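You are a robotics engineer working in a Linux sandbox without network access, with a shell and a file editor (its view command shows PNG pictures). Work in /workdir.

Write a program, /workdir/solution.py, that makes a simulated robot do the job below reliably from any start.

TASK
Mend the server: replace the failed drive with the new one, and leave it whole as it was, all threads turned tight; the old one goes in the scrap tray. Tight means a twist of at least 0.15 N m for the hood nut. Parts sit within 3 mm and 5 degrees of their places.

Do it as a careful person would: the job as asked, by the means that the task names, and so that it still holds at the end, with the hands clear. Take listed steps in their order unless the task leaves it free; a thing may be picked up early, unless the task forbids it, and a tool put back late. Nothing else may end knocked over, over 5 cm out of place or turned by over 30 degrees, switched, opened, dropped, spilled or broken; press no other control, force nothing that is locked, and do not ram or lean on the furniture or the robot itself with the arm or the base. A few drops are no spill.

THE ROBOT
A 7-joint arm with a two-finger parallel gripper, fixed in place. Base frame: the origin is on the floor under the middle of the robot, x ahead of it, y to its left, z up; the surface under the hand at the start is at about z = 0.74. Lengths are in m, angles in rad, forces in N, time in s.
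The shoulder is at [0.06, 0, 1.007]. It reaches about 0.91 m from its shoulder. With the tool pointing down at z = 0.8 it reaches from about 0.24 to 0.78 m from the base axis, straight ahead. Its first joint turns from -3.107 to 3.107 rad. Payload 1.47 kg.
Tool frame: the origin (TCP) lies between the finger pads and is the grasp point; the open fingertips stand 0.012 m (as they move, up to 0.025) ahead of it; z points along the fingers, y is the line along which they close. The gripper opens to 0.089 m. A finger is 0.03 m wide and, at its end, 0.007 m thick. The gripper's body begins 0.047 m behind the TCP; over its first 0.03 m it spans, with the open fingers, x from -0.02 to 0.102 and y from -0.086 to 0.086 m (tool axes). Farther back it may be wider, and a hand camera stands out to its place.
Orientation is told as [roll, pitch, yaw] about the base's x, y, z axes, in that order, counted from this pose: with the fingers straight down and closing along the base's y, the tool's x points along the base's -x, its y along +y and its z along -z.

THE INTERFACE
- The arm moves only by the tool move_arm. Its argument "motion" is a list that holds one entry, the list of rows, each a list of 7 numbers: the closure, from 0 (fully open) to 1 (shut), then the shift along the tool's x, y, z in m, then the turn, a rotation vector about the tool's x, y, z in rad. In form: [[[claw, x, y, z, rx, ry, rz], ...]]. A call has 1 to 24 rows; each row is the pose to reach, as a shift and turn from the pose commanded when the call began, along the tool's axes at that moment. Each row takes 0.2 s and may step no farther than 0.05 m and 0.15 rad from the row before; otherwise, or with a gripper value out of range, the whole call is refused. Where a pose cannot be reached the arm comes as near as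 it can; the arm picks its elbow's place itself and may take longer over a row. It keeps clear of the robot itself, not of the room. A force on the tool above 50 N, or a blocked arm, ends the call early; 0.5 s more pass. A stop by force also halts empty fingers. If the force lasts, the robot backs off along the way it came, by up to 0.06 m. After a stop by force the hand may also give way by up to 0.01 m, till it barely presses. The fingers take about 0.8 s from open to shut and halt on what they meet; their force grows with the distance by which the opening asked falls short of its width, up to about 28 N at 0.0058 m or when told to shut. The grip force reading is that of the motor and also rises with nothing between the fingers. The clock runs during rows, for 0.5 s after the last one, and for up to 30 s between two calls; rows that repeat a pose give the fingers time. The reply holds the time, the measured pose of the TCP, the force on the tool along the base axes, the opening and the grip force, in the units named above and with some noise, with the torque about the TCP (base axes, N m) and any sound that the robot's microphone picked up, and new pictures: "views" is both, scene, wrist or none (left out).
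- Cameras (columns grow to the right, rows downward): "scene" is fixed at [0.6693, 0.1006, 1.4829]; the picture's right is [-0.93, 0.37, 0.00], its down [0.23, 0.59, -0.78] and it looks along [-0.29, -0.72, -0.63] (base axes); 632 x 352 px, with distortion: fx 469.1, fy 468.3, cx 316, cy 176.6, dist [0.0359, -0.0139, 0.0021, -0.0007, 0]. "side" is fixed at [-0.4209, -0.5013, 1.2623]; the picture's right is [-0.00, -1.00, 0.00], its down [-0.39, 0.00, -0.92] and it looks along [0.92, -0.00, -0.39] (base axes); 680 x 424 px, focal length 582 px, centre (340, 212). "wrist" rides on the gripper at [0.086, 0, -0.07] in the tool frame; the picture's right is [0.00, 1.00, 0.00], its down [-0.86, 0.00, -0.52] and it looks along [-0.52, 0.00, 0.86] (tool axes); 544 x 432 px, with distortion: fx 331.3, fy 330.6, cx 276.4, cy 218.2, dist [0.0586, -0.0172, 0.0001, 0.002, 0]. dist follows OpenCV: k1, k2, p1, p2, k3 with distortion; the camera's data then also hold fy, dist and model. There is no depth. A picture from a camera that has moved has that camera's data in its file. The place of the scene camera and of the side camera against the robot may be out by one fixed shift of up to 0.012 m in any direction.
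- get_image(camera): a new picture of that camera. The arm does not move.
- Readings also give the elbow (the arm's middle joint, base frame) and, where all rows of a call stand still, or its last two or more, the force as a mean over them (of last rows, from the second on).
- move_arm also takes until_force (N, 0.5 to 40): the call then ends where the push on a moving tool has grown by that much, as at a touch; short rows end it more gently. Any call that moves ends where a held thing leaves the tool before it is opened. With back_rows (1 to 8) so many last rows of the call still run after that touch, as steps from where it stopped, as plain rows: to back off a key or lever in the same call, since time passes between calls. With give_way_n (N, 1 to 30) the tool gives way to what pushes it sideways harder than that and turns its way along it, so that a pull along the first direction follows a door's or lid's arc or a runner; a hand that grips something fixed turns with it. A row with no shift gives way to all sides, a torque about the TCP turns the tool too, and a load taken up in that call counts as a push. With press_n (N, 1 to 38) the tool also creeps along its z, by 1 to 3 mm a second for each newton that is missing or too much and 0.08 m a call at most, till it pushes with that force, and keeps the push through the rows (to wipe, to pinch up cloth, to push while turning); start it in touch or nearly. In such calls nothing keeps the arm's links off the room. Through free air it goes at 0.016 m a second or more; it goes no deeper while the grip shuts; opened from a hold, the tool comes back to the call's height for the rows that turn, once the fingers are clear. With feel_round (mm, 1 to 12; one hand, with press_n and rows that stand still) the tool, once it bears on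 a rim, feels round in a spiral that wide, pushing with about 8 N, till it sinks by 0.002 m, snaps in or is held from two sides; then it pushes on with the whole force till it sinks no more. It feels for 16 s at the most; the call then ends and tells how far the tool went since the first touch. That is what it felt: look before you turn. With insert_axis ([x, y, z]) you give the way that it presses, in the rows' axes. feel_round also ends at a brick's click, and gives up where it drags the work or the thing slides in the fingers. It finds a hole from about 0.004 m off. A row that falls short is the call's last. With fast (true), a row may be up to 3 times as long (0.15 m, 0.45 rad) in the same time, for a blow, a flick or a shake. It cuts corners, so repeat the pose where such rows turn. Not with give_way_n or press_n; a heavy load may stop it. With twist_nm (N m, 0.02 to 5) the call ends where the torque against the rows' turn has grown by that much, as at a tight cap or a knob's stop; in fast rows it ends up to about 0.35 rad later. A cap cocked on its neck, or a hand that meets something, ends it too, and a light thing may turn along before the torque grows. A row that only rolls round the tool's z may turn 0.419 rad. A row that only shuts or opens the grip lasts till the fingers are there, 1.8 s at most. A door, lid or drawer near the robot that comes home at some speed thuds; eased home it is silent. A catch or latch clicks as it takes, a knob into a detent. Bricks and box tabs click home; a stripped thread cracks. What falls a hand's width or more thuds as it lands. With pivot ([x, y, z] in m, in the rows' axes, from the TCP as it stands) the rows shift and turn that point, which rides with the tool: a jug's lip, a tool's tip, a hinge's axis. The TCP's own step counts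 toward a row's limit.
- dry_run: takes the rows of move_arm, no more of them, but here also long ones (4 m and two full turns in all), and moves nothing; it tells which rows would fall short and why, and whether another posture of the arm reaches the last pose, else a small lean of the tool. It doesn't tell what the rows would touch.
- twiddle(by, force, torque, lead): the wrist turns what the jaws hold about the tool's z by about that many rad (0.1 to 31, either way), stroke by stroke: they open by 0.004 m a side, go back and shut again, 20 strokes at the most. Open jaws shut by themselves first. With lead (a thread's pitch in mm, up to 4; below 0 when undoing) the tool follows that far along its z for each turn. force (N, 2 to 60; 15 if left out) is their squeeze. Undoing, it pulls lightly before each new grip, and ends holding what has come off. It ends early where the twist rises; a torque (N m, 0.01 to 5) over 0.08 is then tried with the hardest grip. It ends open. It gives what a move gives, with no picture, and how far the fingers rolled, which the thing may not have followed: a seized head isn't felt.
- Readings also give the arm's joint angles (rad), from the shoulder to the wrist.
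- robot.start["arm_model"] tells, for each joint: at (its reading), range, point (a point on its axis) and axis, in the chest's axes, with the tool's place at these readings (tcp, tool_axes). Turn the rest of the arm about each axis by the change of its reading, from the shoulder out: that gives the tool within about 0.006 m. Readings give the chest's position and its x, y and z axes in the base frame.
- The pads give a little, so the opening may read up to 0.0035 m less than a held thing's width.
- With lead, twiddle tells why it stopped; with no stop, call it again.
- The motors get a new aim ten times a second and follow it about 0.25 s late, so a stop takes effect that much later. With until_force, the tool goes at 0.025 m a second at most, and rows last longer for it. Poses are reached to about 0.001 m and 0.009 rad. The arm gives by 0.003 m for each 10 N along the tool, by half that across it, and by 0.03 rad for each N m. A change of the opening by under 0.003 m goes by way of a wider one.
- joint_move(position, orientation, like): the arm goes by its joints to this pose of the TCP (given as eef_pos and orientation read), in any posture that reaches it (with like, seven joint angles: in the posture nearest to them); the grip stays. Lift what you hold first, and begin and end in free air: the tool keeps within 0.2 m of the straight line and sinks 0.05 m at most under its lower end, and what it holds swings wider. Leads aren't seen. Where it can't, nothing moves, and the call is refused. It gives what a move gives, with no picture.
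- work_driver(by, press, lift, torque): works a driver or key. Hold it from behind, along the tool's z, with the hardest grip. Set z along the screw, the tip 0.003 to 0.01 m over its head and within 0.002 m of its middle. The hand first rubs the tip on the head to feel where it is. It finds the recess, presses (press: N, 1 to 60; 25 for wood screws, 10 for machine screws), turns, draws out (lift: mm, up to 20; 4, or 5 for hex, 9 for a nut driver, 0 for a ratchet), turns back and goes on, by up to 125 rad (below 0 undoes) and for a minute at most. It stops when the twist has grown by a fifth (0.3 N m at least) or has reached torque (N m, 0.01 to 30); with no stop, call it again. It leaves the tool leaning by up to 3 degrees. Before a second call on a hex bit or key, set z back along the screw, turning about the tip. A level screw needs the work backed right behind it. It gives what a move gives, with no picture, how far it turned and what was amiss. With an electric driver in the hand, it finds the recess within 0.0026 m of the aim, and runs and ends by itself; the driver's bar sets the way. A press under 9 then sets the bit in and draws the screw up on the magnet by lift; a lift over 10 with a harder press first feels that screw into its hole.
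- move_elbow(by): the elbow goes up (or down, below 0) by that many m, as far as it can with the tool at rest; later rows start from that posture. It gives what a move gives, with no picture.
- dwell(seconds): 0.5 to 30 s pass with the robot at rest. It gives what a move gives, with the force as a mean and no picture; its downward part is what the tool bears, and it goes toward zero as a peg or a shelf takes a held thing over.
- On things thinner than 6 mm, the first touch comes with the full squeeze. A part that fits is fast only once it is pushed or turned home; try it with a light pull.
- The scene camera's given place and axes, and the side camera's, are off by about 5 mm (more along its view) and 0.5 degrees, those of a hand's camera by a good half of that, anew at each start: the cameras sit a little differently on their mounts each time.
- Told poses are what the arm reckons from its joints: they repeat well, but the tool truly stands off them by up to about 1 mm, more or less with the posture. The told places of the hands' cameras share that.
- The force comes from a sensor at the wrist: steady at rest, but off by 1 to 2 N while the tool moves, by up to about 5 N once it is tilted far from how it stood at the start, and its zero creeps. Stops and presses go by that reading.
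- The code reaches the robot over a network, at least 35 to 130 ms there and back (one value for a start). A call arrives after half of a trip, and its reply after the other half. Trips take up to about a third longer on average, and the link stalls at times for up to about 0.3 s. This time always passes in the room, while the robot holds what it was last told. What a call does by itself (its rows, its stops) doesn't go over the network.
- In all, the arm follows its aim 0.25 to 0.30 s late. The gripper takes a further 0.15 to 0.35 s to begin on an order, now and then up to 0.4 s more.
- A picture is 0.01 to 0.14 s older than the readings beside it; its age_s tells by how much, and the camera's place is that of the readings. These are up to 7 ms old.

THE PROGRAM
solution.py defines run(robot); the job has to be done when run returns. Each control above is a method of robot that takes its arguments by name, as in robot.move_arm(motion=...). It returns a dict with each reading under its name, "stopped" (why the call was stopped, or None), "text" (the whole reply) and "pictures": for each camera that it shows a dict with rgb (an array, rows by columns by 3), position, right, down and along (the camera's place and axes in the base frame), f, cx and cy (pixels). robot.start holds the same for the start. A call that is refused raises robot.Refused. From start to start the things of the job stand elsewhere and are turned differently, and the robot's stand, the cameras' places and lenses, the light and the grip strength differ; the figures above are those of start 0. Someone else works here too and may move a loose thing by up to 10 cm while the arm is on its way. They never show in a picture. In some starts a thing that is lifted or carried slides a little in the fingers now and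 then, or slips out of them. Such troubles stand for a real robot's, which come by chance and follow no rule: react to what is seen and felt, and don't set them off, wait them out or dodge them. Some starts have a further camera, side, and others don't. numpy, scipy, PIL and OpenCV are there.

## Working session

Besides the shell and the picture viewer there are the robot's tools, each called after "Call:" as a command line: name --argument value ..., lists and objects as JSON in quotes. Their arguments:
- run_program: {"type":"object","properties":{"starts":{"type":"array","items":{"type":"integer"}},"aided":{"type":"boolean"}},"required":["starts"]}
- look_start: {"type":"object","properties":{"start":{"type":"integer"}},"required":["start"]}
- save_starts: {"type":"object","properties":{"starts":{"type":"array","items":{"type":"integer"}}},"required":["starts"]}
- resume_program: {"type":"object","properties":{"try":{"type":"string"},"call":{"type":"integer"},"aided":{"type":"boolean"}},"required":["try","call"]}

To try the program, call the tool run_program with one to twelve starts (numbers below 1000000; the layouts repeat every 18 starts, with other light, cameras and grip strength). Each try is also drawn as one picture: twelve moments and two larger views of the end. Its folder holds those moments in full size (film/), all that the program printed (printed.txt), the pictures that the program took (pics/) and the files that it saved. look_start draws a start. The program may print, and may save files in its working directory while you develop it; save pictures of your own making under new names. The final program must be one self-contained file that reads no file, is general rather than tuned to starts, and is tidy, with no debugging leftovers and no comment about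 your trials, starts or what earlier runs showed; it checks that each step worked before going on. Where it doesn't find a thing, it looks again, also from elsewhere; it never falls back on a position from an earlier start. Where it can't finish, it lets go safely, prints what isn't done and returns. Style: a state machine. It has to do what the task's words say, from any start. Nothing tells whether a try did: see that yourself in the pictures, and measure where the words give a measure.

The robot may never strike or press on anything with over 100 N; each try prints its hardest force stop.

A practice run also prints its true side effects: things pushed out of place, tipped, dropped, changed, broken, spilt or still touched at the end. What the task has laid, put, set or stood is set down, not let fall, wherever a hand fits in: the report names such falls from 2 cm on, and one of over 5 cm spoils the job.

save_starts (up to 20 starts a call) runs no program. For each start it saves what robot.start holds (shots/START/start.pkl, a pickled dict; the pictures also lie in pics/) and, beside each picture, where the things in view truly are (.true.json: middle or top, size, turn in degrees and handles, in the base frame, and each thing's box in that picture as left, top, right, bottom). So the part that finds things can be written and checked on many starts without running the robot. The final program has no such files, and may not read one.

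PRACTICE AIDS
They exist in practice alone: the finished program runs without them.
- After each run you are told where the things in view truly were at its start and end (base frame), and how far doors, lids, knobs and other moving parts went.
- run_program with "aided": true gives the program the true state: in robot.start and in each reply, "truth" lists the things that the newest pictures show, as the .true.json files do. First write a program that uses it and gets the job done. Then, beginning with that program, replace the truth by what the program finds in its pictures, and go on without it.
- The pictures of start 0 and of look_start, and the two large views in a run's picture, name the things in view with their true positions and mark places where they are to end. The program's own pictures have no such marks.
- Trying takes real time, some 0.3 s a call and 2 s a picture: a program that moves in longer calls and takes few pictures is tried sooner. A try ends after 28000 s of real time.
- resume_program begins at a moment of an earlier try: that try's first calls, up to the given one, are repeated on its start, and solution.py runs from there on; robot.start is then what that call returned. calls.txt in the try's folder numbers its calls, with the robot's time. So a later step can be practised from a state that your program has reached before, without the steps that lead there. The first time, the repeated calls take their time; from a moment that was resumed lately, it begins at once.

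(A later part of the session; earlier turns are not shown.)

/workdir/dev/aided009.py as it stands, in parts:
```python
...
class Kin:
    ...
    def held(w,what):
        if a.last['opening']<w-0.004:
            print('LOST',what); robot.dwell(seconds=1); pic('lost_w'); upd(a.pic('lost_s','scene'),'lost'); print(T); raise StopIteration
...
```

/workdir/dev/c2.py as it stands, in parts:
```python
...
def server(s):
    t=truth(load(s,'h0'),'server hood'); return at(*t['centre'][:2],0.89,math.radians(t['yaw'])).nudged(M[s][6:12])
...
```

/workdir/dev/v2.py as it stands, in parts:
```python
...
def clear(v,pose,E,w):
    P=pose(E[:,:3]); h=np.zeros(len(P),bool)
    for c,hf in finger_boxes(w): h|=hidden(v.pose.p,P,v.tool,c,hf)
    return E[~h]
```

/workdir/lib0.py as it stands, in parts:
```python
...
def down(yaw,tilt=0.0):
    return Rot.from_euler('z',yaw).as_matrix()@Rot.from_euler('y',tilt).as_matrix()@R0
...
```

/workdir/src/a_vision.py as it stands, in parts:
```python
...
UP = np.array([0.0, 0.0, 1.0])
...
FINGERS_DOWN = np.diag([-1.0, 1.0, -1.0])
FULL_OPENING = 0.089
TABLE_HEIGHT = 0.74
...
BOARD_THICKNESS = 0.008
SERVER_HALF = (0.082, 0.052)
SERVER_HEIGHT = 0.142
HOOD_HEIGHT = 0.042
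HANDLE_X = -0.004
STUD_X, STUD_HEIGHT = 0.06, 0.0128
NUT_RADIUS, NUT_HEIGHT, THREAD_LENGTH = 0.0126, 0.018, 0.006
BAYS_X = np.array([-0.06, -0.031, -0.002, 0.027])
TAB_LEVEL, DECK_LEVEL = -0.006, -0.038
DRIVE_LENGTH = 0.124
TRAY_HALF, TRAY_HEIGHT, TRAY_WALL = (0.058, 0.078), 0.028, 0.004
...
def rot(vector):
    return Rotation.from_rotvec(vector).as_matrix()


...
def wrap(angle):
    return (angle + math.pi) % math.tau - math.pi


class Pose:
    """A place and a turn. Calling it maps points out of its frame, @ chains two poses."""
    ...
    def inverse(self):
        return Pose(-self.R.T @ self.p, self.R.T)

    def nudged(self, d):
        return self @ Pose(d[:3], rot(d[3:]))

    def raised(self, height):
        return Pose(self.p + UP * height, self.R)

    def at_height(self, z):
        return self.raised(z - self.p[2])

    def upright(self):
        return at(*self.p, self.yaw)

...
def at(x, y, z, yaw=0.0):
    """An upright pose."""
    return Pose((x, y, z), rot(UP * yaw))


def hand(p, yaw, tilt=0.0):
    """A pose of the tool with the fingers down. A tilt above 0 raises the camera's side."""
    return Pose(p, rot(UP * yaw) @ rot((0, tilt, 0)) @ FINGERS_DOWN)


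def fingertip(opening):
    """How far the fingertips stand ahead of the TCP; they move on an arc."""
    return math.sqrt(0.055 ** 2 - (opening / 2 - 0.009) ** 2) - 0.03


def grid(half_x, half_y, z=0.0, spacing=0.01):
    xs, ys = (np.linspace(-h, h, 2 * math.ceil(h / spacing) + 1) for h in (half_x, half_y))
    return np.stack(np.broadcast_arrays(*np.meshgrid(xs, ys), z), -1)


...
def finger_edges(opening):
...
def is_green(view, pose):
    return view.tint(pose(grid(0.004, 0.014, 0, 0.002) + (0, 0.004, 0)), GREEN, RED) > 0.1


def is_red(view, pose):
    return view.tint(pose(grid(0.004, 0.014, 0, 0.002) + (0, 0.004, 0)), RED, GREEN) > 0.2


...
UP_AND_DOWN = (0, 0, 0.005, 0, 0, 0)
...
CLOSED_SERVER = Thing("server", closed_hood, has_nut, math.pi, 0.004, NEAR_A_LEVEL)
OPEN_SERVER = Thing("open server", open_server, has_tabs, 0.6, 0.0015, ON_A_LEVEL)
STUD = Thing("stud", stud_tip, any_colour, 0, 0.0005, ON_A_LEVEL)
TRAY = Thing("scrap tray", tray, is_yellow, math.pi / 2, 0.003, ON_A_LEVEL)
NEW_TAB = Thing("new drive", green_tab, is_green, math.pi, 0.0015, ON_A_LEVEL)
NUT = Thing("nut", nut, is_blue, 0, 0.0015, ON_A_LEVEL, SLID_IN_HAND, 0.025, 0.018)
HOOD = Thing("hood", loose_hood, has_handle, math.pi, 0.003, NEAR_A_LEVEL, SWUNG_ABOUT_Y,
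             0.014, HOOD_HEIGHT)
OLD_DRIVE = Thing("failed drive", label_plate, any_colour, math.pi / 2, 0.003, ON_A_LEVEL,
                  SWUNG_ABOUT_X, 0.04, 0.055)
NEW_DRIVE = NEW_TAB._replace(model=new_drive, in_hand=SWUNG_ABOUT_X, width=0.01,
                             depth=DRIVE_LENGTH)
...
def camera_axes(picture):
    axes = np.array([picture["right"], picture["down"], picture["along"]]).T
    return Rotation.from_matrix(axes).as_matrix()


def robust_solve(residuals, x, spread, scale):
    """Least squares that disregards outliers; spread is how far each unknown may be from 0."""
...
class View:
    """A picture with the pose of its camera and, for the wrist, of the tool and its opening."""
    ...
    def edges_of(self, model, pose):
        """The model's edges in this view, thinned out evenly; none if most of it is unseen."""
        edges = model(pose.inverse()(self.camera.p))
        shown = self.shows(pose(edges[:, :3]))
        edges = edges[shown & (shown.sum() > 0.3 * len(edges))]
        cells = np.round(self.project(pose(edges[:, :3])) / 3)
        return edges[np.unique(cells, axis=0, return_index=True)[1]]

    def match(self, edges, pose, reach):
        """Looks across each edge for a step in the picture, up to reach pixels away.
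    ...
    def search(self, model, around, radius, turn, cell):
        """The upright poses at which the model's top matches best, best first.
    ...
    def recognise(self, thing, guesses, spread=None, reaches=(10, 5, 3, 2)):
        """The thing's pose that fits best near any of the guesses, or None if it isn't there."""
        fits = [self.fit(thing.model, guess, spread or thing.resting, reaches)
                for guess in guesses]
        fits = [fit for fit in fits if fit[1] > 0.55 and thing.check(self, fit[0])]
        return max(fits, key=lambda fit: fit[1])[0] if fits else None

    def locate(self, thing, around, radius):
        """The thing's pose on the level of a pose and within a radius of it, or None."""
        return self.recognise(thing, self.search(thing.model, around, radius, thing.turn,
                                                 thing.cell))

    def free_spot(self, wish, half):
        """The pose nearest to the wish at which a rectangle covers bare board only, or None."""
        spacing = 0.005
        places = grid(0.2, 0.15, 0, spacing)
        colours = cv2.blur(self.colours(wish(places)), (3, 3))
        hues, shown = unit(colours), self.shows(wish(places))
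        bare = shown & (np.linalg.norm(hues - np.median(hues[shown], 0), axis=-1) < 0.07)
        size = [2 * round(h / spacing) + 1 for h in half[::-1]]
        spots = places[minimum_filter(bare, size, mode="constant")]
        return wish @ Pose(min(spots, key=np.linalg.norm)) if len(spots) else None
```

```bash
cd /workdir && python - <<'E'
s=open('src/a_vision.py').read()
old=s[s.index("    def locate(self, thing, around, radius):"):s.index("    def free_spot(")]
new='''    def locate(self, thing, around, radius):
        """The thing's pose on the level of a pose and within a radius of it, or None."""
        guesses = [around] + self.search(thing.model, around, radius, thing.turn, thing.cell)
        if thing.turn == math.pi:
            guesses += [guess @ at(0, 0, 0, math.pi) for guess in guesses]
        return self.recognise(thing, guesses)

'''
s=s.replace(old,new).replace("fit[1] > 0.55","fit[1] > 0.65")
open('src/a_vision.py','w').write(s)
E
cat > src/b_job.py <<'E'


class Camera:
    """The wrist camera, and how it sits on the tool."""

    def __init__(self, robot, arm):
        self.robot, self.arm = robot, arm
        picture = robot.start["pictures"]["wrist"]
        self.told = arm.pose.inverse() @ Pose(picture["position"], camera_axes(picture))
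        self.mount = self.told

    def look(self):
        picture = self.robot.get_image(camera="wrist")["pictures"]["wrist"]
        tool = Pose(self.arm.pose.p, camera_axes(picture) @ self.told.R.T)
        return View(picture, tool @ self.mount, tool, self.arm.opening)

    def aimed_at(self, point, distance, yaw, tilt=0.45):
        """The tool's pose that has a point in the free part of the picture, above the fingers."""
        turn = hand((0, 0, 0), yaw, tilt)
        return Pose(point - turn(self.told((0, -0.17 * distance, distance))), turn.R)

    def calibrate(self, sightings, server):
        """Sets the mount so that views of the hood from all sides agree, and the fingers show
        where they are. Gives the server's pose and the pixels by which the edges still miss."""
        hoods = [view.match(view.edges_of(closed_hood, pose), pose, 2) for view, pose in sightings]
        views, fingers = [view for view, _ in sightings], []

        def misses(x):
            for view in views:
                view.camera = view.tool @ self.told.nudged(x[:6])
            return np.concatenate([hood(server.nudged(x[6:12])) - x[12] for hood in hoods]
                                  + [finger(view.tool) for finger, view in zip(fingers, views)])

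        x, spread = np.zeros(13), [0.005] * 3 + [0.01] * 3 + [0.02] * 3 + [0.002, 0.002, 0.1, 1]
        for scale in (20, 5, 1):
            x = robust_solve(misses, x, spread, scale)
        fingers += [view.match(finger_edges(view.opening), view.tool, 4) for view in views]
        for scale in (2, 0.6):
            x = robust_solve(misses, x, spread, scale)
        self.mount = self.told.nudged(x[:6])
        return server.nudged(x[6:12]).upright(), np.median(np.abs(misses(x)))


# ---------------------------------------------------------------- the arm

class Setback(Exception):
    """A step didn't work out."""


class Arm:
    """Moves the tool to poses in the base frame, and notices when a held thing is gone."""

    def __init__(self, robot):
        self.robot, self.claw, self.held_width = robot, 0.0, None
        self.note(robot.start)

    def note(self, reply):
        turn = Rotation.from_euler("xyz", reply["orientation"]).as_matrix()
        self.pose = Pose(reply["eef_pos"], turn @ FINGERS_DOWN)
        self.opening, self.roll = reply["opening"], reply["joint angles"][6]
        if self.held_width and abs(self.opening - self.held_width) > 0.004:
            self.held_width = None
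            raise Setback("nothing of the right width is in the fingers")
        return reply

    def rows(self, poses, **options):
        steps = [self.pose.inverse() @ pose for pose in poses]
        motion = [[self.claw, *map(float, (*step.p, *Rotation.from_matrix(step.R).as_rotvec()))]
                  for step in steps]
        return self.note(self.robot.move_arm(motion=[motion], **options))

    def roll_at(self, pose):
        """About where the last joint stands at a pose."""
        return wrap(math.atan2(pose.p[1], pose.p[0]) - pose.yaw + math.pi)

    def swing(self, target):
        """Goes to a pose by the joints, into the posture with the elbow up."""
        azimuth = math.atan2(target.p[1], target.p[0])
        self.note(self.robot.joint_move(
            position=target.p.tolist(),
            orientation=Rotation.from_matrix(target.R @ FINGERS_DOWN).as_euler("xyz").tolist(),
            like=[azimuth, 0.0, 0.0, 1.7, 0.0, 1.4, self.roll_at(target)]))

    def go(self, target, step=0.035, **options):
        """Goes straight to a pose, turning the way that keeps the last joint in its range.

        Tells whether it was stopped on the way.
        """
        start, spin = self.pose, wrap(target.yaw - self.pose.yaw)
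        spin += math.tau * round((self.roll - spin - self.roll_at(target)) / math.tau)
        lean = Rotation.from_matrix(start.R.T @ rot(-UP * spin) @ target.R).as_rotvec()
        shift = target.p - start.p
        count = math.ceil(max(np.linalg.norm(shift) / step,
                              (abs(spin) + np.linalg.norm(lean)) / 0.145, 1))
        path = [Pose(start.p + t * shift, rot(UP * spin * t) @ start.R @ rot(lean * t))
                for t in np.arange(1, count + 1) / count]
        return any(self.rows(path[i:i + 20] + path[i:i + 20][-1:], **options)["stopped"]
                   for i in range(0, count, 20))

    def feel(self, target, force=4, step=0.004):
        """Goes gently toward a pose; tells whether something stands in the way."""
        for _ in range(5):
            before = self.pose.p
            if not self.go(target, step, until_force=force):
                return False
            if np.linalg.norm(self.pose.p - before) < 0.001:
                break
            step = 0.002
        return True

    def ease_down(self, target):
        """Comes down to a pose in short steps, each of which makes good the last one's miss."""
        for height in (0.008, 0.004, 0.001, 0):
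            if self.feel(target.raised(height), step=0.005):
                raise Setback("something is in the hand's way")

    def feel_round(self, press):
        """Presses down and feels round for the opening that the held thing has missed."""
        self.rows([self.pose] * 3, press_n=press, feel_round=3,
                  insert_axis=(self.pose.R.T @ -UP).tolist())

    def grip(self, width):
        self.claw, self.held_width = 1.0, width
        self.rows([self.pose] * 2)

    def open(self, opening):
        self.claw, self.held_width = 1 - opening / FULL_OPENING, None
        self.rows([self.pose] * 2)

    def twiddle(self, way, **options):
        """Turns the nut on (1) or off (-1) for a while; gives the reason for an early stop."""
        self.held_width = None
        reply = self.note(self.robot.twiddle(by=31 * way, lead=way, force=20, **options))
        self.claw = 1 - self.opening / FULL_OPENING
        return reply["stopped"] or ""


# ---------------------------------------------------------------- the job

def tab_grip(corner, yaw, tilt, width):
    """The grip that has the lower corner of the tilted fingertips at a point."""
    turn = hand((0, 0, 0), yaw, tilt)
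    return Pose(corner - turn((math.copysign(0.015, -tilt), 0, fingertip(width))), turn.R)


FACING = -math.pi / 2
NUT_GRIPS = [hand((0, 0, 0.009), FACING + k * math.pi / 4) for k in (0, 1, -1, 2, -2, 3, -3)]
HOOD_GRIPS = [hand((HANDLE_X, 0, 0.027), yaw) for yaw in (math.pi, 0)]
OLD_DRIVE_GRIP = tab_grip((-0.009, 0, -0.018), 0, -math.radians(30), OLD_DRIVE.width)
NEW_DRIVE_GRIP = tab_grip((0, -0.014, -0.018), FACING, math.radians(20), NEW_DRIVE.width)
LABEL_ON_DRIVE = Pose((-0.0085, 0, -0.0695), [[0, 0, -1], [1, 0, 0], [0, -1, 0]])
CONNECTOR_ON_LABEL = (0, 0.0545, -0.0085)
TIGHTENING_TORQUE = 0.25
MOST_SETBACKS = 5

Step = namedtuple("Step", "next if_empty_handed aim")
STEPS = {
    "find_server": Step("calibrate", "find_server", "find the server"),
    "calibrate": Step("unscrew_nut", "find_server", "measure the server"),
    "unscrew_nut": Step("park_nut", "unscrew_nut", "unscrew the hood nut"),
    "park_nut": Step("lift_hood", "unscrew_nut", "put the nut aside"),
    "lift_hood": Step("park_hood", "lift_hood", "lift the hood off"),
    "park_hood": Step("pull_old_drive", "lift_hood", "put the hood aside"),
    "pull_old_drive": Step("scrap_old_drive", "pull_old_drive", "pull the failed drive"),
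    "scrap_old_drive": Step("fetch_new_drive", "pull_old_drive", "lay it in the scrap tray"),
    "fetch_new_drive": Step("insert_new_drive", "fetch_new_drive", "fetch the new drive"),
    "insert_new_drive": Step("press_new_drive", "fetch_new_drive", "put it in the empty bay"),
    "press_new_drive": Step("fetch_hood", "press_new_drive", "press it home"),
    "fetch_hood": Step("fit_hood", "fetch_hood", "fetch the hood"),
    "fit_hood": Step("fetch_nut", "fetch_hood", "put the hood back on"),
    "fetch_nut": Step("start_nut", "fetch_nut", "fetch the nut"),
    "start_nut": Step("tighten_nut", "fetch_nut", "set it on the stud"),
    "tighten_nut": Step(None, "fetch_nut", "turn it tight"),
}


class Job:
    """The state machine. Each state is a method that checks its own work; it may name the
    state to go to in place of the next one, or raise a Setback."""

    def __init__(self, robot):
        self.robot, self.arm = robot, Arm(robot)
        self.camera = Camera(robot, self.arm)
        self.server = self.bay = self.hood_spot = None
        self.last_seen = {}
        self.thing = self.held = self.taken_at = None

    def run(self):
        state, setbacks = "find_server", Counter()
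        while state:
            try:
                state = getattr(self, state)() or STEPS[state].next
            except (Setback, self.robot.Refused) as trouble:
                print(f"Trying to {STEPS[state].aim}: {trouble}")
                setbacks[state] += 1
                if setbacks[state] >= MOST_SETBACKS:
                    break
                if not self.arm.held_width:
                    state = STEPS[state].if_empty_handed
        self.withdraw()
        left = list(STEPS)[list(STEPS).index(state):] if state else []
        print("Not done: " + "; ".join(STEPS[s].aim for s in left) if left else "Job done.")

    # -- getting about

    @property
    def board(self):
        return self.server.raised(-SERVER_HEIGHT)

    @property
    def stud(self):
        return self.server @ at(STUD_X, 0, 0)

    def clear_height(self):
        """The TCP's height at which the hand and what it holds pass over everything."""
        hang = 0.03
        if self.arm.held_width:
            hang = max(hang, self.arm.pose.p[2] - self.held_pose().p[2] + self.thing.depth)
        return self.server.p[2] + 0.035 + hang

    def rise(self, step=0.02):
        if self.arm.pose.p[2] < self.clear_height() - 0.005:
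            self.arm.go(self.arm.pose.at_height(self.clear_height()), step)

    def travel(self, target):
        self.rise()
        above = target.at_height(max(target.p[2], self.clear_height()))
        if self.arm.go(above) or (above.p[2] > target.p[2] and self.arm.go(target)):
            raise Setback("the arm was stopped on its way")

    def roomiest(self, pose, grips):
        """The first grip that the wrist can turn to and that keeps the hand off the server."""
        body = grid(0.061, 0.086, -0.047) + (0.041, 0, 0)
        points = np.vstack([body.reshape(-1, 3), grid(0.015, 0.035, 0.02).reshape(-1, 3)])

        def room(grip):
            local = (self.server.inverse() @ pose @ grip)(points)
            gaps = np.c_[np.abs(local[:, :2]) - SERVER_HALF, local[:, 2]].max(1)
            return abs(self.arm.roll_at(pose @ grip)) < 2.8, min(gaps.min(), 0.015)

        return max(grips, key=room)

    # -- looking

    def look_at(self, pose, distance, tilt=0.45):
        self.travel(self.camera.aimed_at(pose.p, distance, self.server.yaw + FACING, tilt))
        return self.camera.look()

    def find(self, thing, places, radius=0.15):
        """Looks for a thing at each place in turn, and then again from other sides."""
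        for x, y, distance in ((0, 0, 0.3), (-0.1, -0.05, 0.36), (0.1, -0.05, 0.36)):
            for place in places:
                view = self.look_at(Pose(place.p + self.server.R @ (x, y, 0)), distance)
                pose = view.locate(thing, place, radius)
                if pose:
                    return pose
        raise Setback(f"the {thing.name} isn't to be seen")

    def see(self, thing, near, radius=0.11):
        """Where a thing is that should be in view."""
        pose = self.camera.look().locate(thing._replace(turn=min(thing.turn, 0.5)), near, radius)
        if not pose:
            raise Setback(f"the {thing.name} isn't where it should be")
        return pose

    def find_open_server(self):
        for x, distance in ((0, 0.22), (-0.03, 0.3), (0.03, 0.36)):
            view = self.look_at(self.server @ at(x, 0, 0), distance, math.radians(20))
            pose = view.locate(OPEN_SERVER, self.server, 0.11)
            if pose:
                self.server = pose
                return view
        raise Setback("the server's bays aren't to be seen")

    def find_spot(self, wish, half):
        for distance in (0.36, 0.45):
            spot = self.look_at(wish, distance).free_spot(wish, half)
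            if spot:
                return spot
        raise Setback("there is no free place on the board")

    def held_pose(self):
        return self.arm.pose @ self.held

    def see_held(self):
        """Measures how the held thing sits in the fingers now, and gives its pose."""
        view = self.camera.look()
        guesses = [(view.tool @ self.held).raised(-slide) for slide in (0, 0.004, 0.008, 0.012)]
        pose = view.recognise(self.thing, guesses, self.thing.in_hand)
        if not pose:
            raise Setback(f"the {self.thing.name} doesn't show in the hand")
        self.held = view.tool.inverse() @ pose
        return pose

    # -- handling

    def take(self, thing, pose):
        self.thing, self.taken_at = thing, self.arm.pose
        self.held = self.arm.pose.inverse() @ pose
        self.arm.grip(thing.width)

    def reach_for(self, thing, pose, grip):
        """Brings the open fingers round a thing; gives its pose as last seen from there."""
        self.rise()
        self.arm.open(thing.width + 0.017)
        self.travel((pose @ grip).raised(0.07))
        for _ in range(2):
            pose = self.see(thing, pose)
            self.arm.go((pose @ grip).raised(0.065))
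            self.arm.ease_down(pose @ grip)
            now = self.last_seen[thing.name] = self.see(thing, pose)
            if np.linalg.norm(now.p - pose.p) < 0.003:
                return now
            raise Setback(f"the {thing.name} has moved")

    def let_go(self, clearance=0.016):
        self.arm.open(self.thing.width + clearance)
        self.rise()

    def set_down(self, target):
        """Stands the held thing on the board, and sees that it stays there."""
        self.last_seen[self.thing.name] = target
        self.travel(target.raised(0.05) @ self.held.inverse())
        self.see_held()
        self.arm.feel(target.raised(0.012) @ self.held.inverse(), step=0.005)
        self.arm.feel(target.raised(-0.006) @ self.held.inverse(), step=0.002)
        if abs(self.see_held().p[2] - target.p[2]) > 0.003:
            raise Setback(f"the {self.thing.name} doesn't reach the board")
        self.let_go()
        self.last_seen[self.thing.name] = self.see(self.thing, target)

    def seat(self, target, catch, force):
        """Lowers the held thing into its place, at whose mouth it may catch that high above."""
        self.arm.ease_down(target.raised(catch + 0.002) @ self.held.inverse())
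        goal = self.arm.pose.raised(-catch - 0.008)
        self.arm.feel(goal, force, step=0.002 if catch < 0.02 else 0.004)
        if self.see_held().p[2] - target.p[2] > catch / 2:
            self.arm.feel_round(10)
            if self.see_held().p[2] - target.p[2] > catch / 2:
                raise Setback(f"the {self.thing.name} doesn't go into its place")

    def withdraw(self):
        """Puts back what the hand still holds, and takes the hand clear."""
        if not self.server:
            return
        try:
            if self.arm.held_width:
                self.travel(self.taken_at.at_height(self.clear_height()))
                self.arm.feel(self.taken_at.raised(-0.003))
        except (Setback, self.robot.Refused) as trouble:
            print(f"Trying to put the {self.thing.name} back: {trouble}")
        self.arm.open(min(self.arm.opening + 0.015, FULL_OPENING))
        self.arm.go(self.arm.pose.at_height(max(self.arm.pose.p[2], self.server.p[2] + 0.15)))

    # -- the states

    def find_server(self):
        level = at(0, 0, TABLE_HEIGHT + BOARD_THICKNESS + SERVER_HEIGHT)
        fixed = [View(p) for name, p in self.robot.start["pictures"].items() if name != "wrist"]
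        places = [pose.p for view in fixed if (pose := view.locate(CLOSED_SERVER, level, 0.8))]
        scene = fixed[0].camera
        centre = scene.p + scene.R[:, 2] * (TABLE_HEIGHT - scene.p[2]) / scene.R[2, 2]
        places += [(level @ at(0, 0, 0, math.atan2(centre[1], centre[0]) + turn))((0.6, 0, 0))
                   for turn in (0, 0.5, -0.5)]
        for place in places:
            self.arm.swing(self.camera.aimed_at(place, 0.38, math.atan2(-place[1], -place[0])))
            self.server = self.camera.look().locate(CLOSED_SERVER, Pose(place), 0.3)
            if self.server:
                return
        raise Setback("the server isn't to be seen")

    def calibrate(self):
        overview = self.camera.aimed_at((0, 0, 0), 0.3, FACING)
        sightings = []
        for stance in (overview, hand((0, -0.05, 0.11), 0), hand((STUD_X, 0, 0.09), FACING),
                       hand((0, -0.05, 0.11), math.pi)):
            self.travel(self.server @ stance)
            view = self.camera.look()
            pose = view.locate(CLOSED_SERVER, self.server, 0.03)
            if not pose:
                raise Setback("the hood isn't where it was seen")
            sightings.append((view, pose))
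        self.server, miss = self.camera.calibrate(sightings, self.server)
        if miss > 0.5:
            raise Setback("the views of the hood don't agree")
        self.last_seen[NUT.name] = self.stud.raised(NUT_HEIGHT)
        self.last_seen[HOOD.name] = self.server

    def unscrew_nut(self):
        pose = self.reach_for(NUT, self.last_seen[NUT.name], NUT_GRIPS[0])
        for _ in range(6):
            if "come off" in self.arm.twiddle(-1):
                break
            self.arm.go(hand((*pose.p[:2], self.arm.pose.p[2]), self.arm.pose.yaw))
        else:
            raise Setback("the nut doesn't come off")
        self.take(NUT, self.arm.pose @ NUT_GRIPS[0].inverse())
        self.rise(0.01)

    def park_nut(self):
        spot = self.find_spot(self.board @ at(-0.19, -0.135, 0), (0.035, 0.03))
        self.set_down(spot.raised(NUT_HEIGHT))

    def lift_hood(self):
        self.hood_spot = self.find_spot(self.board @ at(-0.22, -0.02, 0), (0.1, 0.07))
        self.take(HOOD, self.reach_for(HOOD, self.last_seen[HOOD.name], HOOD_GRIPS[0]))
        self.rise(0.01)

    def park_hood(self):
        self.set_down(self.hood_spot.raised(HOOD_HEIGHT))

    def pull_old_drive(self):
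        view = self.find_open_server()
        bays = [at(x, 0, TAB_LEVEL) for x in BAYS_X]
        failed = [bay for bay in bays if is_red(view, self.server @ bay)]
        if len(failed) != 1:
            raise Setback("no drive has the red tab of a failed one")
        self.bay = failed[0]
        drive = self.server @ self.bay
        self.arm.open(0.055)
        self.travel((drive @ OLD_DRIVE_GRIP).raised(0.06))
        self.arm.ease_down(drive @ OLD_DRIVE_GRIP)
        self.take(OLD_DRIVE, drive @ LABEL_ON_DRIVE)
        self.arm.go(self.arm.pose.raised(0.01), 0.002)
        self.rise(0.01)

    def scrap_old_drive(self):
        self.see_held()
        place = self.last_seen[TRAY.name]
        if (place.R.T @ place.p)[1] < 0:
            place = place @ at(0, 0, 0, math.pi)
        floor = place @ at(0, 0, TRAY_WALL - TRAY_HEIGHT)
        turn = hand((0, 0, 0), place.yaw + FACING, math.radians(48))

        def above(height):
            return Pose(floor((0, 0.066, height)) - (turn @ self.held)(CONNECTOR_ON_LABEL), turn.R)

        self.travel(above(0.06))
        self.see_held()
        self.arm.feel(above(0.02), 3, 0.005)
        self.arm.feel(above(-0.003), 3, 0.002)
        if self.held_pose()(CONNECTOR_ON_LABEL)[2] - floor.p[2] > 0.02:
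            raise Setback("the drive doesn't reach the tray's floor")
        self.arm.open(0.055)
        self.arm.go(self.arm.pose.nudged((0, 0, -0.05, 0, 0, 0)).raised(0.05), 0.015)
        lying = self.see(OLD_DRIVE, floor.raised(0.017), 0.03)

    def fetch_new_drive(self):
        pose = self.find(NEW_TAB, [self.server @ at(0.2, 0, -0.018)], 0.1)
        self.take(NEW_DRIVE, self.reach_for(NEW_TAB._replace(width=0.01), pose, NEW_DRIVE_GRIP))
        self.rise(0.008)

    def insert_new_drive(self):
        self.travel((self.server @ at(0.135, -0.08, 0) @ self.held.inverse())
                    .at_height(self.clear_height()))
        self.see_held()
        self.find_open_server()
        target = self.server @ self.bay
        catch = DRIVE_LENGTH - TAB_LEVEL + DECK_LEVEL
        self.travel(target.raised(catch + 0.03) @ self.held.inverse())
        self.arm.ease_down(target.raised(catch + 0.002) @ self.held.inverse())
        self.arm.feel(self.arm.pose.raised(-catch + 0.004), 5)
        if self.held_pose().p[2] - target.p[2] > 0.025:
            raise Setback("the drive doesn't go into its bay")
        self.arm.go(self.arm.pose.raised(-0.014), 0.001, until_force=12)
        self.let_go(0.008)

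    def press_new_drive(self):
        tab = self.server @ self.bay
        self.arm.open(0.0)
        press = tab @ hand((0, 0, fingertip(0)), FACING)
        self.travel(press.raised(0.03))
        self.arm.feel(press.raised(0.004))
        self.arm.go(press.raised(-0.008), 0.001, until_force=10)
        height = self.arm.pose.p[2] - press.p[2]
        self.rise()
        self.arm.open(0.03)
        view = self.find_open_server()
        if abs(height) > 0.004 or not is_green(view, self.server @ self.bay):
            raise Setback("the new drive isn't level with the others")

    def fetch_hood(self):
        pose = self.find(HOOD, [self.last_seen[HOOD.name]]).upright()
        self.take(HOOD, self.reach_for(HOOD, pose, self.roomiest(pose, HOOD_GRIPS)))
        self.rise(0.015)

    def fit_hood(self):
        self.travel(self.server.raised(0.06) @ self.held.inverse())
        self.see_held()
        self.seat(self.server, 0.017, 5)
        self.let_go()
        hood = self.see(HOOD, self.server)
        if np.linalg.norm(hood.p - self.server.p) > 0.003:
            raise Setback("the hood isn't seated")

    def fetch_nut(self):
        pose = self.find(NUT, [self.last_seen[NUT.name]])
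        grip = self.roomiest(pose, NUT_GRIPS)
        self.take(NUT, self.reach_for(NUT, pose, grip))
        self.rise(0.015)

    def start_nut(self):
        self.travel(self.stud.raised(0.09) @ NUT_GRIPS[0])
        self.see_held()
        tip = self.see(STUD, self.stud.raised(STUD_HEIGHT), 0.003)
        target = Pose(tip.raised(THREAD_LENGTH + NUT_HEIGHT - STUD_HEIGHT).p,
                      self.held_pose().upright().R)
        self.seat(target, STUD_HEIGHT - THREAD_LENGTH, 4)
        self.last_seen[STUD.name] = tip

    def tighten_nut(self):
        tip = self.last_seen[STUD.name]
        for _ in range(6):
            if "torque asked" in self.arm.twiddle(1, torque=TIGHTENING_TORQUE):
                break
            self.arm.go(hand((*tip.p[:2], self.server.p[2] + 0.03), self.arm.pose.yaw))
        else:
            raise Setback("the nut doesn't come tight")
        self.arm.open(0.042)
        self.travel(self.stud.raised(0.07) @ NUT_GRIPS[0])
        seated = tip.raised(NUT_HEIGHT - STUD_HEIGHT)
        pose = self.camera.look().recognise(NUT, [seated], UP_AND_DOWN)
        if not pose or abs(pose.p[2] - seated.p[2]) > 0.002:
            raise Setback("the nut isn't down on the hood")


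def run(robot):
    Job(robot).run()
E
python - <<'E'
s=open('/workdir/src/b_job.py').read()
s=s.replace('''        view = self.find_open_server()
        bays =''','''        self.last_seen[TRAY.name] = self.find(TRAY, [self.board @ at(0.27, 0, TRAY_HEIGHT)], 0.2)
        view = self.find_open_server()
        bays =''')
open('/workdir/src/b_job.py','w').write(s)
E
cat > src/z_debug.py <<'E'


# ================= debug appendix (not in the final program)
import pickle as _pk, sys as _sys, traceback as _tb
_LOG = open('log.txt', 'w'); _REC = []
def _log(*a): print(*a, file=_LOG, flush=True)
def _vec(P): return np.round(np.r_[P.p * 1000, np.degrees(Rotation.from_matrix(P.R).as_euler('xyz'))], 1).tolist()
class _Rec:
    def __init__(s, r): s._r = r; s.start = r.start; s.Refused = r.Refused; s.n = 0; _REC.append(('start', {}, _strip(r.start)))
    def __getattr__(s, name):
        def call(**kw):
            res = getattr(s._r, name)(**kw); s.n += 1
            _REC.append((name, kw, _strip(res)))
            ex = [l for l in res['text'].split('\n') if l.startswith(('heard', 'stopped', 'fingers', 'strokes', 'felt', 'feel', 'short', 'row')) or 'short' in l or 'touch' in l]
            opts = {k: v for k, v in kw.items() if k not in ('motion', 'position', 'orientation', 'like', 'insert_axis')}
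            if name == 'get_image': _log(s.n, 'PIC', res.get('eef_pos'))
            else: _log(s.n, name[:4], len(kw.get('motion', [[]])[0]), opts or '', res['t'], res['eef_pos'], res['orientation'], 'F', res.get('mean force', res['force']), 'w', res['opening'], 'J7', res['joint angles'][6], '; '.join(ex)[:260].replace('the force on the tool changed by as much as was asked; the commanded pose now lies on the row\'s line, as far along as the tool got', 'FORCE'))
            return res
        return call
def _strip(res):
    res = dict(res); res['pictures'] = {k: {a: b for a, b in v.items() if a != 'rgb'} for k, v in (res.get('pictures') or {}).items()}
    return res
def _wrap_states():
    for n in list(STEPS) + ['withdraw']:
        def w(f, n=n):
            def g(self):
                _log('==', n)
                try: return f(self)
                except Setback as e:
                    _log('!! SETBACK', n, e); raise
            return g
        setattr(Job, n, w(getattr(Job, n)))
_wrap_states()
_rec0 = View.recognise; _fit0 = View.fit; _FITS = []; _JOB = []
def _fit(self, *a, **k):
    r = _fit0(self, *a, **k); _FITS.append(r); return r
View.fit = _fit
def _recog(self, thing, *a, **k):
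    _FITS.clear(); P = _rec0(self, thing, *a, **k); S = _JOB[0].server
    q = [f[1] for f in _FITS if f[0] is P]
    other = max([0] + [f[1] for f in _FITS if P is None or np.linalg.norm(f[0].p - P.p) > 0.002 or (thing.turn and abs(wrap(f[0].yaw - P.yaw)) > 0.1)])
    _log('   see', thing.name, 'NONE' if P is None else '%.2f %s' % (q[0], _vec(S.inverse() @ P if S else P)), 'other %.2f' % other,
         'tool %s' % _vec(self.tool.inverse() @ P)[:3] if P is not None and self.tool and _JOB[0].arm.held_width else '')
    return P
View.recognise = _recog
_cal0 = Camera.calibrate
def _cal(self, *a):
    r = _cal0(self, *a); _log('   mount', _vec(self.told.inverse() @ self.mount), 'server', _vec(r[0]), 'miss %.2f' % r[1]); return r
Camera.calibrate = _cal
def run(robot):
    job = Job(_Rec(robot)); _JOB.append(job)
    try: job.run()
    except Exception: _log(_tb.format_exc()); print(_tb.format_exc()[-1200:])
    finally: _pk.dump(_REC, open('rec.pkl', 'wb'))
E
cat > build.sh <<'E'
#!/bin/sh
cd /workdir
if [ "$1" = final ]; then cat src/a_vision.py src/b_job.py > solution.py; else cat src/a_vision.py src/b_job.py src/z_debug.py $1 > solution.py; fi
python -m py_compile solution.py && wc -l solution.py
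E
chmod +x build.sh && ./build.sh && python - <<'E'
import sys; sys.path.insert(0,'/workdir')
import os; os.chdir('/workdir/tmp')
from solution import *
import solution as S
print(S._vec(OLD_DRIVE_GRIP),S._vec(NEW_DRIVE_GRIP),np.linalg.det(LABEL_ON_DRIVE.R),LABEL_ON_DRIVE(CONNECTOR_ON_LABEL))
from lib0 import down
R=down(0,-math.radians(30)); print(np.array([-.009,0,-.018])-0.015*R[:,0]-0.0239*R[:,2])
be=math.radians(20);R=down(-math.pi/2,be); print(np.array([0,0,-.018+.015*math.sin(be)])-0.0249*R[:,2])
E
```

```text
1015 solution.py
[-8.0, 0.0, 10.2, 180.0, 30.0, 180.0] [-0.0, -8.4, 10.5, -180.0, -20.0, 90.0] 1.0 [ 0.     0.    -0.124]
[-0.00795962  0.          0.01019801]
[ 1.89099882e-18 -8.51630157e-03  1.05286484e-02]
```

Call:
run_program --starts '[1,2,7]' --aided true

```text
start 1: the program ran to its end; ended at 644 s after 199 calls; force stops 0; side effects: none; picture: runs/011_start1/film.png
truly, at the start (base frame, m): server hood middle [0.441, -0.512, 0.879], turned -135.0 degrees; drive middle [0.349, -0.661, 0.81], turned -135.0 degrees; hood nut middle [0.399, -0.554, 0.899], turned -135.0 degrees; scrap tray top [0.187, -0.668, 0.752], turned -45.0 degrees
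truly, at the end (base frame, m): server hood middle [0.441, -0.513, 0.879], turned -135.0 degrees; drive middle [0.443, -0.511, 0.822], turned -135.0 degrees; hood nut middle [0.399, -0.555, 0.899], turned -176.0 degrees; failed drive middle [0.19, -0.672, 0.76], turned 137.0 degrees; scrap tray top [0.187, -0.667, 0.752], turned -45.0 degrees; server middle [0.441, -0.512, 0.825], turned -135.0 degrees; brown work board middle [0.427, -0.498, 0.761], turned -135.0 degrees; scrap tray middle [0.187, -0.667, 0.762], turned -45.0 degrees; leaflet middle [0.635, -0.783, 0.873], turned -141.0 degrees
Job done.

start 2: the program ran to its end; ended at 639 s after 217 calls; force stops 0; side effects: none; picture: runs/011_start2/film.png
truly, at the start (base frame, m): server hood middle [0.3, -0.441, 0.879], turned -135.0 degrees; drive middle [0.208, -0.59, 0.81], turned -135.0 degrees; hood nut middle [0.257, -0.484, 0.899], turned -135.0 degrees; scrap tray top [0.045, -0.597, 0.752], turned -45.0 degrees; server middle [0.3, -0.441, 0.825], turned -135.0 degrees; brown work board middle [0.286, -0.427, 0.761], turned -135.0 degrees; leaflet middle [0.572, -0.561, 0.873], turned -136.0 degrees
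truly, at the end (base frame, m): server hood middle [0.3, -0.442, 0.879], turned -135.0 degrees; drive middle [0.301, -0.44, 0.822], turned -135.0 degrees; hood nut middle [0.257, -0.484, 0.899], turned -160.0 degrees; failed drive middle [0.047, -0.601, 0.76], turned 126.0 degrees; scrap tray top [0.045, -0.597, 0.752], turned -45.0 degrees; server middle [0.3, -0.441, 0.825], turned -135.0 degrees; brown work board middle [0.286, -0.427, 0.761], turned -135.0 degrees; scrap tray middle [0.045, -0.597, 0.762], turned -45.0 degrees; leaflet middle [0.572, -0.561, 0.873], turned -136.0 degrees
Trying to lay it in the scrap tray: row 1 steps farther than a row can; nothing moved
Trying to lay it in the scrap tray: row 1 steps farther than a row can; nothing moved
Trying to lay it in the scrap tray: row 1 steps farther than a row can; nothing moved
Trying to lay it in the scrap tray: row 1 steps farther than a row can; nothing moved
Job done.

start 7: the program ran to its end; ended at 244 s after 44 calls; force stops 0; side effects: none; picture: runs/011_start7/film.png
truly, at the start (base frame, m): server hood middle [0.441, -0.371, 0.879], turned -135.0 degrees; drive middle [0.349, -0.519, 0.81], turned -135.0 degrees; hood nut middle [0.399, -0.413, 0.899], turned -135.0 degrees; scrap tray top [0.187, -0.526, 0.752], turned -45.0 degrees
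truly, at the end (base frame, m): server hood middle [0.441, -0.371, 0.879], turned -135.0 degrees; drive middle [0.349, -0.519, 0.81], turned -135.0 degrees; hood nut middle [0.483, -0.175, 0.757], turned 39.0 degrees; scrap tray top [0.187, -0.526, 0.752], turned -45.0 degrees; server middle [0.441, -0.371, 0.825], turned -135.0 degrees; brown work board middle [0.427, -0.356, 0.761], turned -135.0 degrees; scrap tray middle [0.187, -0.526, 0.762], turned -45.0 degrees; leaflet middle [0.744, -0.539, 0.873], turned -139.0 degrees
Trying to put the nut aside: nothing of the right width is in the fingers
Trying to unscrew the hood nut: the nut isn't where it should be
Trying to unscrew the hood nut: the nut isn't where it should be
Trying to unscrew the hood nut: the nut isn't where it should be
Trying to unscrew the hood nut: the nut isn't where it should be
Trying to unscrew the hood nut: the nut isn't where it should be
Not done: unscrew the hood nut; put the nut aside; lift the hood off; put the hood aside; pull the failed drive; lay it in the scrap tray; fetch the new drive; put it in the empty bay; press it home; fetch the hood; put the hood back on; fetch the nut; set it on the stud; turn it tight
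```

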